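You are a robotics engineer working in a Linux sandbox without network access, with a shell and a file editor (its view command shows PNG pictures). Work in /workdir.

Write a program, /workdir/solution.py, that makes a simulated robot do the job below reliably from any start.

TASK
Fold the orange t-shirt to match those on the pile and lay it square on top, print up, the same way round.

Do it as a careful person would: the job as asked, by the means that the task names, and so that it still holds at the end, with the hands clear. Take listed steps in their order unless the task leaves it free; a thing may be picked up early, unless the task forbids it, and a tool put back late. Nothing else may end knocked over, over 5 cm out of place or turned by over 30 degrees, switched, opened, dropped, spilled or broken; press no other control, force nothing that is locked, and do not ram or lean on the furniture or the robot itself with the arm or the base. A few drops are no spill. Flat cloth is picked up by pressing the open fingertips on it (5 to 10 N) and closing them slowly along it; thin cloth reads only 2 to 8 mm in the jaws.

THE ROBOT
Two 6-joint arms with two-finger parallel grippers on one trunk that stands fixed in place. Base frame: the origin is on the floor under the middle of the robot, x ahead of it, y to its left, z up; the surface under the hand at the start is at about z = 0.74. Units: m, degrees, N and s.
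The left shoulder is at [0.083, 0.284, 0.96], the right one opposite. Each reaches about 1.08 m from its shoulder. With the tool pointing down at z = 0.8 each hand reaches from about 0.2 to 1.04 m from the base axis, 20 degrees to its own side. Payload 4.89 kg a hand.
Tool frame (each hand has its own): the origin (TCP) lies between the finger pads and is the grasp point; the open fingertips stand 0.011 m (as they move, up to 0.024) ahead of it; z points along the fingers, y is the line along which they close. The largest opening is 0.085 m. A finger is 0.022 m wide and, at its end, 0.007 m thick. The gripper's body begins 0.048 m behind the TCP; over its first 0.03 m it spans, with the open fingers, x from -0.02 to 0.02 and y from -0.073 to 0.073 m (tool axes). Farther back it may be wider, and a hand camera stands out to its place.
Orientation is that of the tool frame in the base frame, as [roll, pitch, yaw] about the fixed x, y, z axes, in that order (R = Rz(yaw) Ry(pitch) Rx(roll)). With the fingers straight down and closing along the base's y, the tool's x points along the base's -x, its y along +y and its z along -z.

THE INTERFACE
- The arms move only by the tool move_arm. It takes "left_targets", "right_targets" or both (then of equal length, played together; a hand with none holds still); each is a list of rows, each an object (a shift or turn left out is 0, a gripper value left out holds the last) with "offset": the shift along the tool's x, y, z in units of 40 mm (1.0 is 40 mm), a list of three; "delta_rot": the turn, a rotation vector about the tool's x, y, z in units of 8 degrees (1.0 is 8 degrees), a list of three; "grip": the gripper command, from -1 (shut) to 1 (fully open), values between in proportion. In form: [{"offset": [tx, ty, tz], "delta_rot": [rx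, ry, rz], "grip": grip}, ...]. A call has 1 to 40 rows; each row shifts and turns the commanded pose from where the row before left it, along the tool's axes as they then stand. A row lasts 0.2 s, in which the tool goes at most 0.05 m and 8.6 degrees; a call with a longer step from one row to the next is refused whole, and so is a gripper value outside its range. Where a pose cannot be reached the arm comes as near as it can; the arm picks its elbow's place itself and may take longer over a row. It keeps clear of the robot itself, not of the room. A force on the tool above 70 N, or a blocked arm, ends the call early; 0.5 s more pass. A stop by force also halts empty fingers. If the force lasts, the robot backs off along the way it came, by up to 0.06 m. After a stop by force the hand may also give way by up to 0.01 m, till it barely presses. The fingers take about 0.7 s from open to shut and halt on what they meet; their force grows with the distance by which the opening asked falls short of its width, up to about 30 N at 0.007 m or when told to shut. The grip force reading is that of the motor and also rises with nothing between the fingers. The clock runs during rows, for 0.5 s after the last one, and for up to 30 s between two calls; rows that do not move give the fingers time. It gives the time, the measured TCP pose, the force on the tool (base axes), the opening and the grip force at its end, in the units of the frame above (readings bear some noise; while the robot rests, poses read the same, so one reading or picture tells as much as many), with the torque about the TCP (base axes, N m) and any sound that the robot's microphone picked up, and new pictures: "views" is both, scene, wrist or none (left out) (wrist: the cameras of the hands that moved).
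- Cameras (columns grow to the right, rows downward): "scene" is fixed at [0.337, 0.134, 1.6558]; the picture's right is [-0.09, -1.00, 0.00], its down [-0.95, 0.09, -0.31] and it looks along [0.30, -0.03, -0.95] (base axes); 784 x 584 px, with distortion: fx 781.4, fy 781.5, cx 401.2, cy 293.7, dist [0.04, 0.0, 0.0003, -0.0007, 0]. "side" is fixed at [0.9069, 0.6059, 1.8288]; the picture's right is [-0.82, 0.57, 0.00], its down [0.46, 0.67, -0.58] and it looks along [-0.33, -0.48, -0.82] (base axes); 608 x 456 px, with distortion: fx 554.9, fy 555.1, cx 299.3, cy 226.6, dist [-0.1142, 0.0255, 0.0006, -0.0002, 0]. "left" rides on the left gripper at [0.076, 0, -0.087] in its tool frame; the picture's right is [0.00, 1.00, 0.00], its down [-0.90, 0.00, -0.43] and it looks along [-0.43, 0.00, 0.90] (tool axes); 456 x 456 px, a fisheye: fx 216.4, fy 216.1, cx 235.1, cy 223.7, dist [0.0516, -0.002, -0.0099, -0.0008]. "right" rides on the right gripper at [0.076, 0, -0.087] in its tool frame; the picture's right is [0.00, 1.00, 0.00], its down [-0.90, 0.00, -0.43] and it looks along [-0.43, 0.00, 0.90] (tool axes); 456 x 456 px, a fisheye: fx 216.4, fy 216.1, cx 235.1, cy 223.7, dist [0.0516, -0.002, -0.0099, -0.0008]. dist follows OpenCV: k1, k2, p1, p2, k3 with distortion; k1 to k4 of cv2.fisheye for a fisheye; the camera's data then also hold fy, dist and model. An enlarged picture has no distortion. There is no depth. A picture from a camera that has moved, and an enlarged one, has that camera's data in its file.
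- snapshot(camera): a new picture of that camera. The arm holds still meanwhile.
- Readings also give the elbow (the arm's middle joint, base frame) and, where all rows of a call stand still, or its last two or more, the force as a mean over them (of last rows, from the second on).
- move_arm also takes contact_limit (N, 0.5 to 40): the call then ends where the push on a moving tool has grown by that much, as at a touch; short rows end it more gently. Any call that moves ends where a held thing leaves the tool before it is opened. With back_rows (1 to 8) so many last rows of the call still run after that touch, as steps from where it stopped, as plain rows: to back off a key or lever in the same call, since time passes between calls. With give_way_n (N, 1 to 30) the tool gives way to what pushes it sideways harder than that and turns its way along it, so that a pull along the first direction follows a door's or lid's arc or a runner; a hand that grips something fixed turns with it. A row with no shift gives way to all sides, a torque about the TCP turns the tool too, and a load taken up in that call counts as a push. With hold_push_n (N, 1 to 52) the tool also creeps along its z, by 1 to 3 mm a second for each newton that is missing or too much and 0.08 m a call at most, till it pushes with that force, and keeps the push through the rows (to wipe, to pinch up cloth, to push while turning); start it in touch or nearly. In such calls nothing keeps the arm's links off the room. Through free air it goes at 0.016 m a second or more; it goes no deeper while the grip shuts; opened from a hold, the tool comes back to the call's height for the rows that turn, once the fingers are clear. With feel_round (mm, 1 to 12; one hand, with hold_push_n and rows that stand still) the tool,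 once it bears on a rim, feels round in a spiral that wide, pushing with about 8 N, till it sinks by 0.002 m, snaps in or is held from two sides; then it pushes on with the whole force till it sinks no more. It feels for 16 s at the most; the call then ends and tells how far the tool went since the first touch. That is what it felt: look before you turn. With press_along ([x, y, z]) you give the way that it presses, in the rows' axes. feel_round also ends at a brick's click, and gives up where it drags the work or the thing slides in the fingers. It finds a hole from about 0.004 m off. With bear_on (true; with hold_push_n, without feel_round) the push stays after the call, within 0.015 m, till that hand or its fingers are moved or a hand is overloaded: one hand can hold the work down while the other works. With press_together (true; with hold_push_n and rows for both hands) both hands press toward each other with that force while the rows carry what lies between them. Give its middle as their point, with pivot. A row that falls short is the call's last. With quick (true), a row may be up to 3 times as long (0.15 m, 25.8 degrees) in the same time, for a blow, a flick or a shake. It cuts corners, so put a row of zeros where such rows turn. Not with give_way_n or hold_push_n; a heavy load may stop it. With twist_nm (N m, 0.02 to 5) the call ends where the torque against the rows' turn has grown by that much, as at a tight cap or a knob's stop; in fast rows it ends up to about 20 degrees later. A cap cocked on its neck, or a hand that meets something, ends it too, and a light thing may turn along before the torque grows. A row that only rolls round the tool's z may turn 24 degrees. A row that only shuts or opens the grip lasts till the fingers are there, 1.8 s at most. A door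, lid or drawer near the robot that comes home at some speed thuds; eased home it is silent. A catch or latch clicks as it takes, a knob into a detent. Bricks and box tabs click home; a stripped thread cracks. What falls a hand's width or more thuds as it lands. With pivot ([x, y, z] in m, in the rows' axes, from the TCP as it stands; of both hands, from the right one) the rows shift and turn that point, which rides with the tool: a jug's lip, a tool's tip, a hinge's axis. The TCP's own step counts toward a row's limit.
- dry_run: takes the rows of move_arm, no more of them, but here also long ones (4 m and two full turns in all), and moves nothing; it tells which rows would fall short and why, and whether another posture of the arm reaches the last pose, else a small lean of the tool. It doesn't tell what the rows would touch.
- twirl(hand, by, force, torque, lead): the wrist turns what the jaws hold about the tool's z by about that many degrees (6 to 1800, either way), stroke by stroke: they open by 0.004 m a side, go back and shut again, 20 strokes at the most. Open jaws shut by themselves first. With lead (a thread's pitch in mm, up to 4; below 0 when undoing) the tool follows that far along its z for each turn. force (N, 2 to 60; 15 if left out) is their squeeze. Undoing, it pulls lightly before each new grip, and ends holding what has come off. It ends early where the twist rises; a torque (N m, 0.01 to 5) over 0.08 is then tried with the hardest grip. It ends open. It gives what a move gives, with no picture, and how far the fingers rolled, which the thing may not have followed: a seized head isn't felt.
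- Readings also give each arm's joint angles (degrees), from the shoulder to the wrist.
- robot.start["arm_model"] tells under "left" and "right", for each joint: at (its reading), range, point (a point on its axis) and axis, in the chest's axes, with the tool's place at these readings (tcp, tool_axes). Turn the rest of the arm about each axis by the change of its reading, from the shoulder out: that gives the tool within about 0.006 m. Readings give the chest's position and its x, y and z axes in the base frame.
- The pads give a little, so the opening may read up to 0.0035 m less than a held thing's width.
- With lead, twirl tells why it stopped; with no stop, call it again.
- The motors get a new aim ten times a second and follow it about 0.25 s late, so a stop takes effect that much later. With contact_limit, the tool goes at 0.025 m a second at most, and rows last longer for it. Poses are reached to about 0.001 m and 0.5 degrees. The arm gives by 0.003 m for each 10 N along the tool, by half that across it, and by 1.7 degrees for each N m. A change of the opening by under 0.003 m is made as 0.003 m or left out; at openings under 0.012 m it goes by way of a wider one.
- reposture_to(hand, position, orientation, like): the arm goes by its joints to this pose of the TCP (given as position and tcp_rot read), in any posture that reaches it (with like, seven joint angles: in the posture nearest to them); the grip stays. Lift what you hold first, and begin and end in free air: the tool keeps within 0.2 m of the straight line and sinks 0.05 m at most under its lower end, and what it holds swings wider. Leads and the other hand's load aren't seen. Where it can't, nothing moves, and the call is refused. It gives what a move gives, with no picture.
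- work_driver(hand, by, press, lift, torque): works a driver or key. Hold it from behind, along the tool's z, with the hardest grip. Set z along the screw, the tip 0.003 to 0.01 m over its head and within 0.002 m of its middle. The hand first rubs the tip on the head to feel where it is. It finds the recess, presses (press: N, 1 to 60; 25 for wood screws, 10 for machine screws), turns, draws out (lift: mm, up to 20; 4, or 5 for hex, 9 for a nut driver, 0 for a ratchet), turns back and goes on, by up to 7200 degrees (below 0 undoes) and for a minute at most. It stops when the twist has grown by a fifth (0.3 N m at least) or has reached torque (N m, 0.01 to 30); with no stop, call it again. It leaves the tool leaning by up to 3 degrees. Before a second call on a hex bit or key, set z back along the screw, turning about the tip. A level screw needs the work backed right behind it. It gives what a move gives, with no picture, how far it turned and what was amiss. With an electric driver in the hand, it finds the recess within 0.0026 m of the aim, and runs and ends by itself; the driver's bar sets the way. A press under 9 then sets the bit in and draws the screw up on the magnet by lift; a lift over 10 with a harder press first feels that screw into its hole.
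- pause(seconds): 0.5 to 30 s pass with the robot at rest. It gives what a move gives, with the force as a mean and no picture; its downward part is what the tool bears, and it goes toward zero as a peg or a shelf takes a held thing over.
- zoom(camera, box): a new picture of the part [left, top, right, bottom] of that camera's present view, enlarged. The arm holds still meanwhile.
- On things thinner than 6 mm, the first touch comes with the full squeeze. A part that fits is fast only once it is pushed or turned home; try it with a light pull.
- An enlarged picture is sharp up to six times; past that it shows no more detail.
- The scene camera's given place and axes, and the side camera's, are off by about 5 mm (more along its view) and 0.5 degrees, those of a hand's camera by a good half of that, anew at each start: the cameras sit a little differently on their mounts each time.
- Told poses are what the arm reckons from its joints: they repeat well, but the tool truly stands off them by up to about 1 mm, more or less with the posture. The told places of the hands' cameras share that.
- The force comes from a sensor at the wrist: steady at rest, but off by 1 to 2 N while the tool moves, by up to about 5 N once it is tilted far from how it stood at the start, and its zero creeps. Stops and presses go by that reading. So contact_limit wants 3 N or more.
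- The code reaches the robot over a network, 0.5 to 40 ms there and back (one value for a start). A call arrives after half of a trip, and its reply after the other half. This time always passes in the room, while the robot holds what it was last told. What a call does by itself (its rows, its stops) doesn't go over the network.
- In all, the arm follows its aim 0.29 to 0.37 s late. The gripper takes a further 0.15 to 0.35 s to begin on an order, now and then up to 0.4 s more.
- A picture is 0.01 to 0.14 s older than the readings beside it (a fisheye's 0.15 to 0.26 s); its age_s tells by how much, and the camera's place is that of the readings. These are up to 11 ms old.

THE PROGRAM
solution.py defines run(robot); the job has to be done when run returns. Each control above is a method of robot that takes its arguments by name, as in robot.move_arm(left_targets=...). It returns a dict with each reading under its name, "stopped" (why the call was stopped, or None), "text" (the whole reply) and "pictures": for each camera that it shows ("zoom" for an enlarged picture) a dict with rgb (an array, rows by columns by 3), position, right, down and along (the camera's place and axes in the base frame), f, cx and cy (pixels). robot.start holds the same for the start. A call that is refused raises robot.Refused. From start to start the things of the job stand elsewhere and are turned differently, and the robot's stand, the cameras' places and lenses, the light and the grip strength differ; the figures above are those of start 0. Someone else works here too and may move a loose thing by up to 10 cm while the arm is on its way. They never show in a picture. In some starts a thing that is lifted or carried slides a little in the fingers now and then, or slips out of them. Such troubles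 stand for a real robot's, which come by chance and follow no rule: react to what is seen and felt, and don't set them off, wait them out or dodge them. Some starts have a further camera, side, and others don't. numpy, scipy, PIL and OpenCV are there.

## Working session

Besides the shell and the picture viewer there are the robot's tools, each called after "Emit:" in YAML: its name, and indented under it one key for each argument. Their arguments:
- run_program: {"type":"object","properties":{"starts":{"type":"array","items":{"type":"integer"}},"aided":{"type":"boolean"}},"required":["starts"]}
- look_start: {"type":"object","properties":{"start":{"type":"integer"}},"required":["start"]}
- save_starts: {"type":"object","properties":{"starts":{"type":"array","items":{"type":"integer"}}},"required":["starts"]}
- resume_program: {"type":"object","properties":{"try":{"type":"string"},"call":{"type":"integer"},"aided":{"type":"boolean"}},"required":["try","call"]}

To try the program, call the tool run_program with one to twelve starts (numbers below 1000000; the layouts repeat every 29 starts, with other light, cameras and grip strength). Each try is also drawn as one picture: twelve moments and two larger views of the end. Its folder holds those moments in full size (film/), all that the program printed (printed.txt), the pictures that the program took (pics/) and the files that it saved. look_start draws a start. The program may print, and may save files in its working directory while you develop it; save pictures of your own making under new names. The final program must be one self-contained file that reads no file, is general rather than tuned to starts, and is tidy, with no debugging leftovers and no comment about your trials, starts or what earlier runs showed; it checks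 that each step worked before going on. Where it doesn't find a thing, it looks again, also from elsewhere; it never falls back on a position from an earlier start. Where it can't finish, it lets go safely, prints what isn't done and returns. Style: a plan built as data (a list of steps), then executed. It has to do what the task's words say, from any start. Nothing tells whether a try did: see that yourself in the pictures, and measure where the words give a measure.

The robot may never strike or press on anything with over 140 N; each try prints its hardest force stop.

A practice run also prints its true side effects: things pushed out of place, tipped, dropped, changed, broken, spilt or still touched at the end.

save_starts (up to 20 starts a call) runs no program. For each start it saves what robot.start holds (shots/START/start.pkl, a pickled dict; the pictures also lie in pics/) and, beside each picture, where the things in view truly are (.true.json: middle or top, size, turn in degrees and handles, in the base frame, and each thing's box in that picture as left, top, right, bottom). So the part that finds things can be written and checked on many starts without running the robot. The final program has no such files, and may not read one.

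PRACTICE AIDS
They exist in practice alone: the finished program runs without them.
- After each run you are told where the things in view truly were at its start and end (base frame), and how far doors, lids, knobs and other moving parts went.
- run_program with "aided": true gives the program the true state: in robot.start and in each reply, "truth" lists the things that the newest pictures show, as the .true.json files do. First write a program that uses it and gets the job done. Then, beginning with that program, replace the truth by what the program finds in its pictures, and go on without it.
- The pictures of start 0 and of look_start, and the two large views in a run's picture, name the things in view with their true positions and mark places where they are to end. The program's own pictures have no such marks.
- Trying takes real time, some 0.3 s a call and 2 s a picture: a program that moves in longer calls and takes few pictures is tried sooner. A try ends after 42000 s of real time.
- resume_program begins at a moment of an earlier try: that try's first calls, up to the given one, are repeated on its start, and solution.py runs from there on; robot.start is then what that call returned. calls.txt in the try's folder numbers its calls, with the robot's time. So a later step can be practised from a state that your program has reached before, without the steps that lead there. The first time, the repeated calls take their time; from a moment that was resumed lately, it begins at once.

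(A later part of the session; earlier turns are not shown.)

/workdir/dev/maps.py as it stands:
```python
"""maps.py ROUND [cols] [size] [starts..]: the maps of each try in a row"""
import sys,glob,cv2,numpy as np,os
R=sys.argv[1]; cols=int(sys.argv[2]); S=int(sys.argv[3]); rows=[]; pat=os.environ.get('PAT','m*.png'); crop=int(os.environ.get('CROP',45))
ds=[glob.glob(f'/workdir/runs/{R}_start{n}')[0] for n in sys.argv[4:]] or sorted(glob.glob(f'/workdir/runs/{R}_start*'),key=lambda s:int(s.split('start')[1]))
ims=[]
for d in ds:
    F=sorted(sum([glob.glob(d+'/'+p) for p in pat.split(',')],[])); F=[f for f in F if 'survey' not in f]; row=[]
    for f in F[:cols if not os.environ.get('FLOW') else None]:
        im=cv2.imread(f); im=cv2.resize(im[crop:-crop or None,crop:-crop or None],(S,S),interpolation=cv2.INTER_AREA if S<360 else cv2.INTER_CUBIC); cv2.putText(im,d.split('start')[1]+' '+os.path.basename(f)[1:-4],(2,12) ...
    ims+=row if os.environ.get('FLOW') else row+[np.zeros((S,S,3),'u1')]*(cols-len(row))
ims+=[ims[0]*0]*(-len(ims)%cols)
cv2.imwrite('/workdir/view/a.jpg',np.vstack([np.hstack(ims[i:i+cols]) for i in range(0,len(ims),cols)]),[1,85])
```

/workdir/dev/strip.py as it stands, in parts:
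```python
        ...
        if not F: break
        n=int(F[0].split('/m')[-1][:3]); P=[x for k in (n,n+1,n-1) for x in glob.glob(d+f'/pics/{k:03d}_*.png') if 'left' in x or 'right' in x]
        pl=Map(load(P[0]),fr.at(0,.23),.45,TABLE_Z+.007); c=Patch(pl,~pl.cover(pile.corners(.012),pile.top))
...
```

```bash
cd /workdir; ls runs/017_start29/m*; ls runs/017_start29/pics/*.png | xargs -n1 basename | tr '\n' ' '; head -50 runs/017_start29/calls.txt | cut -c1-60 | grep -n snap
```

```text
runs/017_start29/m007_survey.png
runs/017_start29/m009_take_tip.png
runs/017_start29/m017_take_opposite_tip.png
runs/017_start29/m027_see_hem.png
runs/017_start29/m037_check_flat.png
runs/017_start29/m039_fold_first_side.png
runs/017_start29/m052_fold_second_side.png
runs/017_start29/m065_even_sides.png
runs/017_start29/m067_fold_hem.png
runs/017_start29/m079_take_bundle.png
runs/017_start29/m999_stack.png
000_left.png 000_right.png 000_scene.png 000_side.png 002_left.png 003_right.png 005_right.png 008_right.png 010_left.png 012_scene.png 013_scene.png 014_scene.png 015_scene.png 016_scene.png 017_scene.png 018_right.png 019_scene.png 020_scene.png 021_scene.png 022_scene.png 023_scene.png 024_scene.png 025_scene.png 026_scene.png 027_scene.png 028_left.png 030_scene.png 031_scene.png 032_scene.png 033_scene.png 034_scene.png 035_scene.png 036_scene.png 037_scene.png 038_left.png 040_left.png 044_scene.png 045_scene.png 046_scene.png 047_scene.png 048_scene.png 049_scene.png 050_scene.png 051_scene.png 052_scene.png 053_scene.png 054_left.png 057_scene.png 058_scene.png 059_scene.png 060_scene.png 061_scene.png 062_scene.png 063_scene.png 064_scene.png 065_scene.png 066_scene.png 067_left.png 069_left.png 071_scene.png 072_scene.png 073_scene.png 074_scene.png 075_scene.png 076_scene.png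 077_right.png 079_right.png 081_left.png 083_scene.png 084_scene.png 085_left.png 085_right.png 085_scene.png 086_side.png 087_left.png 087_right.png 087_scene.png 088_side.png 089_left.png 089_right.png 089_scene.png 090_side.png 091_left.png 091_right.png 091_scene.png 092_side.png 093_left.png 093_right.png 093_scene.png 094_side.png 095_left.png 095_right.png 095_scene.png 096_side.png 098_right.png 100_right.png 2:2 2.3 s snapshot
3:3 2.4 s snapshot
5:5 4.5 s snapshot
7:7 5.8 s snapshot
9:9 8.8 s snapshot
17:17 26.2 s snapshot
27:27 49.3 s snapshot
37:37 73.4 s snapshot
39:39 74.6 s snapshot
```

```bash
cd /workdir; python3 - <<'E'
s=open('dev/strip.py').read()
i=s.index("; P=[x for k"); j=s.index("\n",i)
s=s[:i]+"""; k=[int(x) for x in re.findall(r"#(\\d+) snapshot",L)].index(n); P=[sorted(glob.glob(d+'/pics/*_left.png')+glob.glob(d+'/pics/*_right.png'))[2:][k]]"""+s[j:]
open('dev/strip.py','w').write(s)
E
echo "                  neck | neck half1 hem1 hem2 | neck half1 half2 width hem1 hem2 hemw misfit"; python3 dev/strip.py 017 018
```

```text
                  neck | neck half1 hem1 hem2 | neck half1 half2 width hem1 hem2 hemw misfit
017_start29    -1   -0 |   15   95  104 -157 |   -1   96  112  208   85 -104  189    1
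017_start31    -2    4 |    4  123  114 -160 |   -7  122   99  221   97  -96  193    1
017_start36    -3    4 |   10   99  103 -156 |    8   94  120  215   85 -105  191    1
017_start43    -1   -0 |    6   98   99 -163 |   -2   97  118  214   86 -107  193    1
017_start47    -1    1 |   11  101  105 -157 |   -2  100  110  210   88 -104  192    1
017_start49    -1    1 |   10  108  106 -160 |   -7  108  106  214   90 -102  192    1
017_start50   177   -1 |   -1  105   99 -162 |   -8  105  105  210   88 -105  193    1
017_start51   179    1 |    1  100   97 -160 |   -5  100  107  207   86 -105  191    1
017_start52   177   -0 |    0  108  107 -157 |   -6  106   95  201   95 -101  196    2
017_start53    -2   -2 |   10   99  101 -157 |   -2   99  118  216   83 -114  197    1
017_start54     0   -1 |   11  103  104 -161 |   -2  105  112  217   84 -101  185    1
017_start57    -2    2 |   10  106  108 -163 |   -7  108  102  210   92 -105  196    1
                     1 |    7  104  104 -159 |   -3  103  109  212   88 -104  192    1
                     2 |    5    7    5    2 |    4    7    8    5    4    4    3    0
018_start2      0    0 |    1  105  113 -161 |  -12  104   90  194   93  -99  192    2
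018_start59   179   -0 |   -1   99  104 -162 |   -3   95   84  179   92  -93  185    4
018_start6    159   -1 |    1  102  105 -162 |   -4  102  102  204   94 -106  200    1
018_start61     0   -0 |    4   99  102 -158 |   -7   97   93  190   88  -98  186    2
018_start63    -2   -1 |    8  106  112 -159 |   -3  107   99  206   98  -99  197    1
018_start66     0   -0 |   11   95   96 -157 |    5   89  102  191   75 -104  179    2
018_start68     0    0 |    2  112  112 -162 |  -12  114   88  202   96  -96  192    1
018_start69     0    1 |   11   96  103 -161 |   -1   95   91  186   84  -94  178    2
018_start71   178   -0 |    1  103  101 -162 |    1  103  101  204   94 -105  198    1
018_start73    -2   -0 |    8  102   90 -171 |   57   84  109  193   84  -94  178    3
018_start77   159   -1 |   -1   99  104 -159 |   -8   98   95  192   93 -101  194    2
018_start79   178   -0 |    7   95  104 -163 |    2   93  104  196   93 -102  195    1
                    -0 |    4  101  104 -161 |    1   98   97  195   90  -99  190    2
                     1 |    4    5    6    4 |   17    8    7    8    6    4    8    1
```

```bash
cd /workdir; for d in runs/0[01]*_start*; do [ -f $d/log.txt ] || continue; grep -q "== check_stack" $d/log.txt || continue; echo -n "${d#runs/}:"; awk '/^==/{s=$2} /^     tee/{if(s=="fold_first_side")a=$NF; if(s=="fold_hem")b=$NF; if(s=="check_stack"&&!c)c=$NF} END{printf "%s/%s/%s  ",a,b,c}' $d/log.txt; done | sed 's/_start/_/g; s/0\.//g' | fold -w 200
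```

```text
011_13://  011_4://859  012_0://834  012_13://838  012_16://858  012_19://841  012_21://836  012_24://839  012_26://83  012_28://837  012_4://837  012_6://848  012_9://866  013_1://847  013_10://838  
013_12://841  013_15://842  013_17://835  013_22://848  013_23://841  013_25://84  013_27://841  013_3://839  014_12:775//846  014_15:777//846  014_17:777//857  014_22:776//855  014_25:781//85  014_27
:778//854  014_3:776//843  015_1:766/783/84  015_10:763/781/842  015_12:769/778/847  015_17:77/781/844  015_7:768/777/841  016_11:763/778/84  016_13:765/781/843  016_19:78/778/837  016_26:773/772/835 
 016_4:77/772/84  016_5:764/78/836  016_6:759/775/83  016_9:762/772/835  017_29:768/773/843  017_31:771/784/843  017_36:774/775/842  017_43:767/776/835  017_47:772/774/839  017_49:765/771/835  017_50:
771/775/842  017_51:766/773/838  017_52:771/776/841  017_53:775/78/84  017_54:768/773/843  017_57:772/778/839  018_2:776/773/841  018_59:778/794/847  018_6:77/783/839  018_61:775/778/842  018_63:781/7
8/839  018_66:763/781/841  018_68:763/782/846  018_69:775/789/844  018_71:776/778/841  018_77:771/775/843  018_79:765/783/839  
```

```bash
cd /workdir; PAT='m02*see_hem.png' FLOW=1 CROP=40 python3 dev/maps.py '01[78]' 6 280; grep -h "^     work" runs/01[78]_start*/log.txt | cut -c1-60 | head -30; ls dev dev/src_009; cat dev/notes* 2>/dev/null | head
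```

```text
     work [0.47, 0.28] -20 fold [0.43, 0.16] 0 table [[0.405
     work [0.53, 0.0] 0 fold [0.53, 0.02] 0 table [[0.503, -
     work [0.57, 0.06] 0 fold [0.57, 0.02] 0 table [[0.545, 
     work [0.53, 0.08] 0 fold [0.53, 0.02] 0 table [[0.505, 
     work [0.48, 0.11] 0 fold [0.48, 0.06] 0 table [[0.452, 
     work [0.44, 0.29] -15 fold [0.38, 0.16] 0 table [[0.353
     work [0.85, -0.11] 200 fold [0.84, -0.13] 180 table [[0
     work [0.84, -0.06] 180 fold [0.79, -0.02] 180 table [[0
     work [0.77, -0.1] 170 fold [0.82, -0.04] 180 table [[0.
     work [0.42, 0.18] -15 fold [0.39, 0.08] 0 table [[0.356
     work [0.53, 0.08] 0 fold [0.53, 0.03] 0 table [[0.505, 
     work [0.45, 0.21] -10 fold [0.43, 0.12] 0 table [[0.403
     work [0.53, 0.0] 0 fold [0.53, 0.01] 0 table [[0.502, -
     work [0.78, -0.12] 170 fold [0.83, -0.09] 180 table [[0
     work [0.83, -0.16] 200 fold [0.73, -0.23] 160 table [[0
     work [0.51, 0.24] -20 fold [0.48, 0.11] 0 table [[0.45,
     work [0.42, 0.23] -10 fold [0.39, 0.13] 0 table [[0.361
     work [0.52, 0.27] -20 fold [0.48, 0.15] 0 table [[0.455
     work [0.53, 0.08] 0 fold [0.52, 0.03] 0 table [[0.497, 
     work [0.48, 0.23] 0 fold [0.48, 0.19] 0 table [[0.453, 
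     work [0.83, -0.06] 180 fold [0.79, -0.01] 180 table [[0
     work [0.57, 0.23] -20 fold [0.54, 0.09] 0 table [[0.51,
     work [0.84, -0.12] 200 fold [0.76, -0.19] 160 table [[0
     work [0.85, -0.1] 200 fold [0.84, -0.12] 180 table [[0.
dev:
big.py
build.py
cloth.py
dry.py
e1.py
e2.py
e3.py
e4.py
em.py
emu.py
fake0.py
films.py
fin.py
fr.py
g1.py
geo.py
go.py
h1.py
h2.py
h3.py
h4.py
h5.py
heaps
jit.py
kin.py
lay.py
lib0.py
lib1.py
maps.py
mont.py
p1.py
p2.py
p3.py
p4.py
pics.py
reach.py
reach2.py
reach3.py
render.py
restack.py
sheet.py
side.py
src_009
src_010
src_011
src_012
src_013
src_014
src_015
src_016
src_017
src_018
strip.py
strips.py
t1.py
t2.py
t3.py
t4.py
t5.py
t6.py
t7.py
tables.py
tables.txt
tr.py
v1.py
v2.py
v3.py
x.py

dev/src_009:
a_motion.py
b_sight.py
c_job.py
v1.py
z_dev.py
```

View /workdir/view/a.jpg

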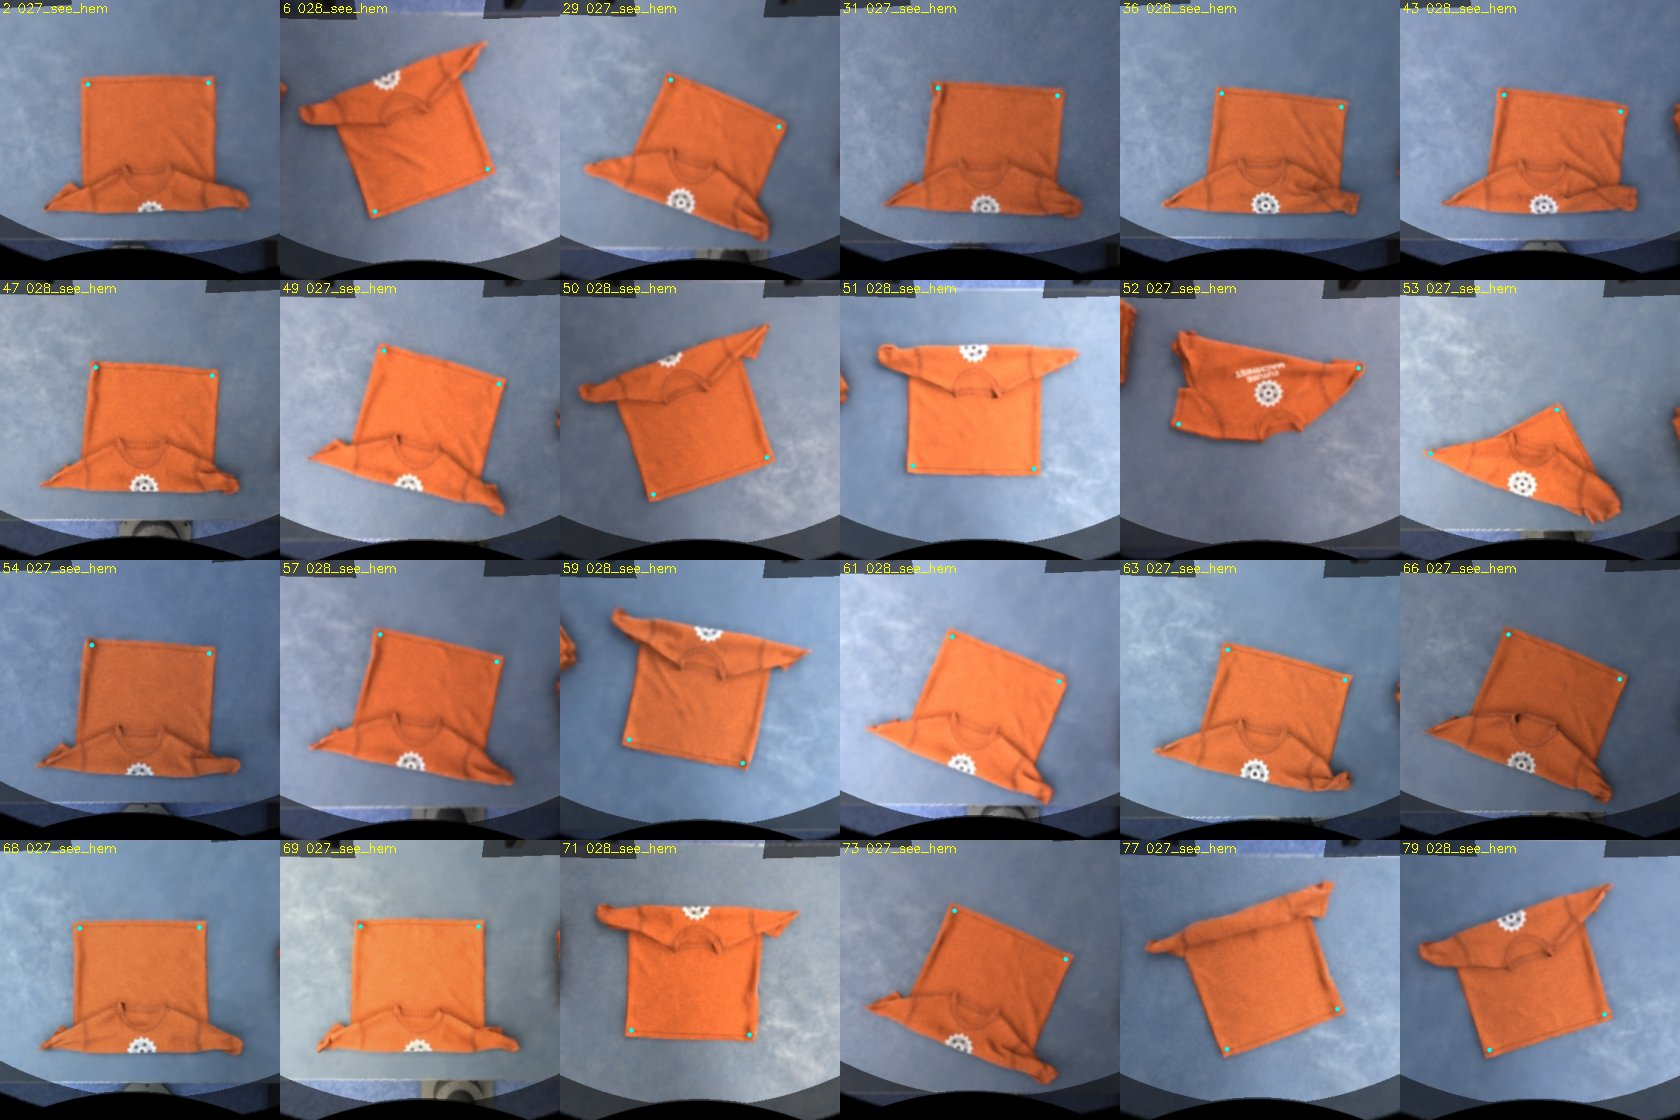

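```bash
cd /workdir; grep "Step(" dev/src_012/c_job.py | cut -c1-80; ls runs/012_start0/m*; PAT='m*fold_first*.png,m*fold_hem.png,m999*' python3 dev/maps.py 012 6 260 0 13 21 24 26 28 4 19; python3 - <<'E'
import glob,os
print([os.path.basename(f) for f in sorted(glob.glob('/workdir/runs/012_start26/m*'))])
E
```

```text
class Step(NamedTuple):
    Step("survey the table", survey, "survey the table"),
    Step("take a tip", take_tip, "take a tip"),
    Step("take the opposite tip", take_opposite_tip, "take a tip"),
    Step("spread the shirt", spread, "take a tip"),
    Step("lay it out", lay_out, "take a tip"),
    Step("pull it straight", pull_straight, "take a tip"),
    Step("see that it lies flat", check_flat, "take a tip"),
    Step("fold the sleeves in", fold_sleeves, "take a tip"),
    Step("even the sides", even_sides, "take a tip"),
    Step("fold the hem up", fold_hem, "take a tip"),
    Step("take the folded shirt", take_bundle, "take a tip"),
    Step("lay it on the pile", stack, "take a tip"),
    Step("check the pile", check_stack, "take a tip"),
runs/012_start0/m005_survey.png
runs/012_start0/m007_take_tip.png
runs/012_start0/m015_take_opposite_tip.png
runs/012_start0/m025_lay_out.png
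runs/012_start0/m045_check_flat.png
runs/012_start0/m058_even_sides.png
runs/012_start0/m071_even_sides.png
runs/012_start0/m081_take_bundle.png
runs/012_start0/m999_stack.png
['m005_survey.png', 'm007_take_tip.png', 'm015_take_opposite_tip.png', 'm025_lay_out.png', 'm045_check_flat.png', 'm058_even_sides.png', 'm071_even_sides.png', 'm081_take_bundle.png', 'm999_stack.png']
```

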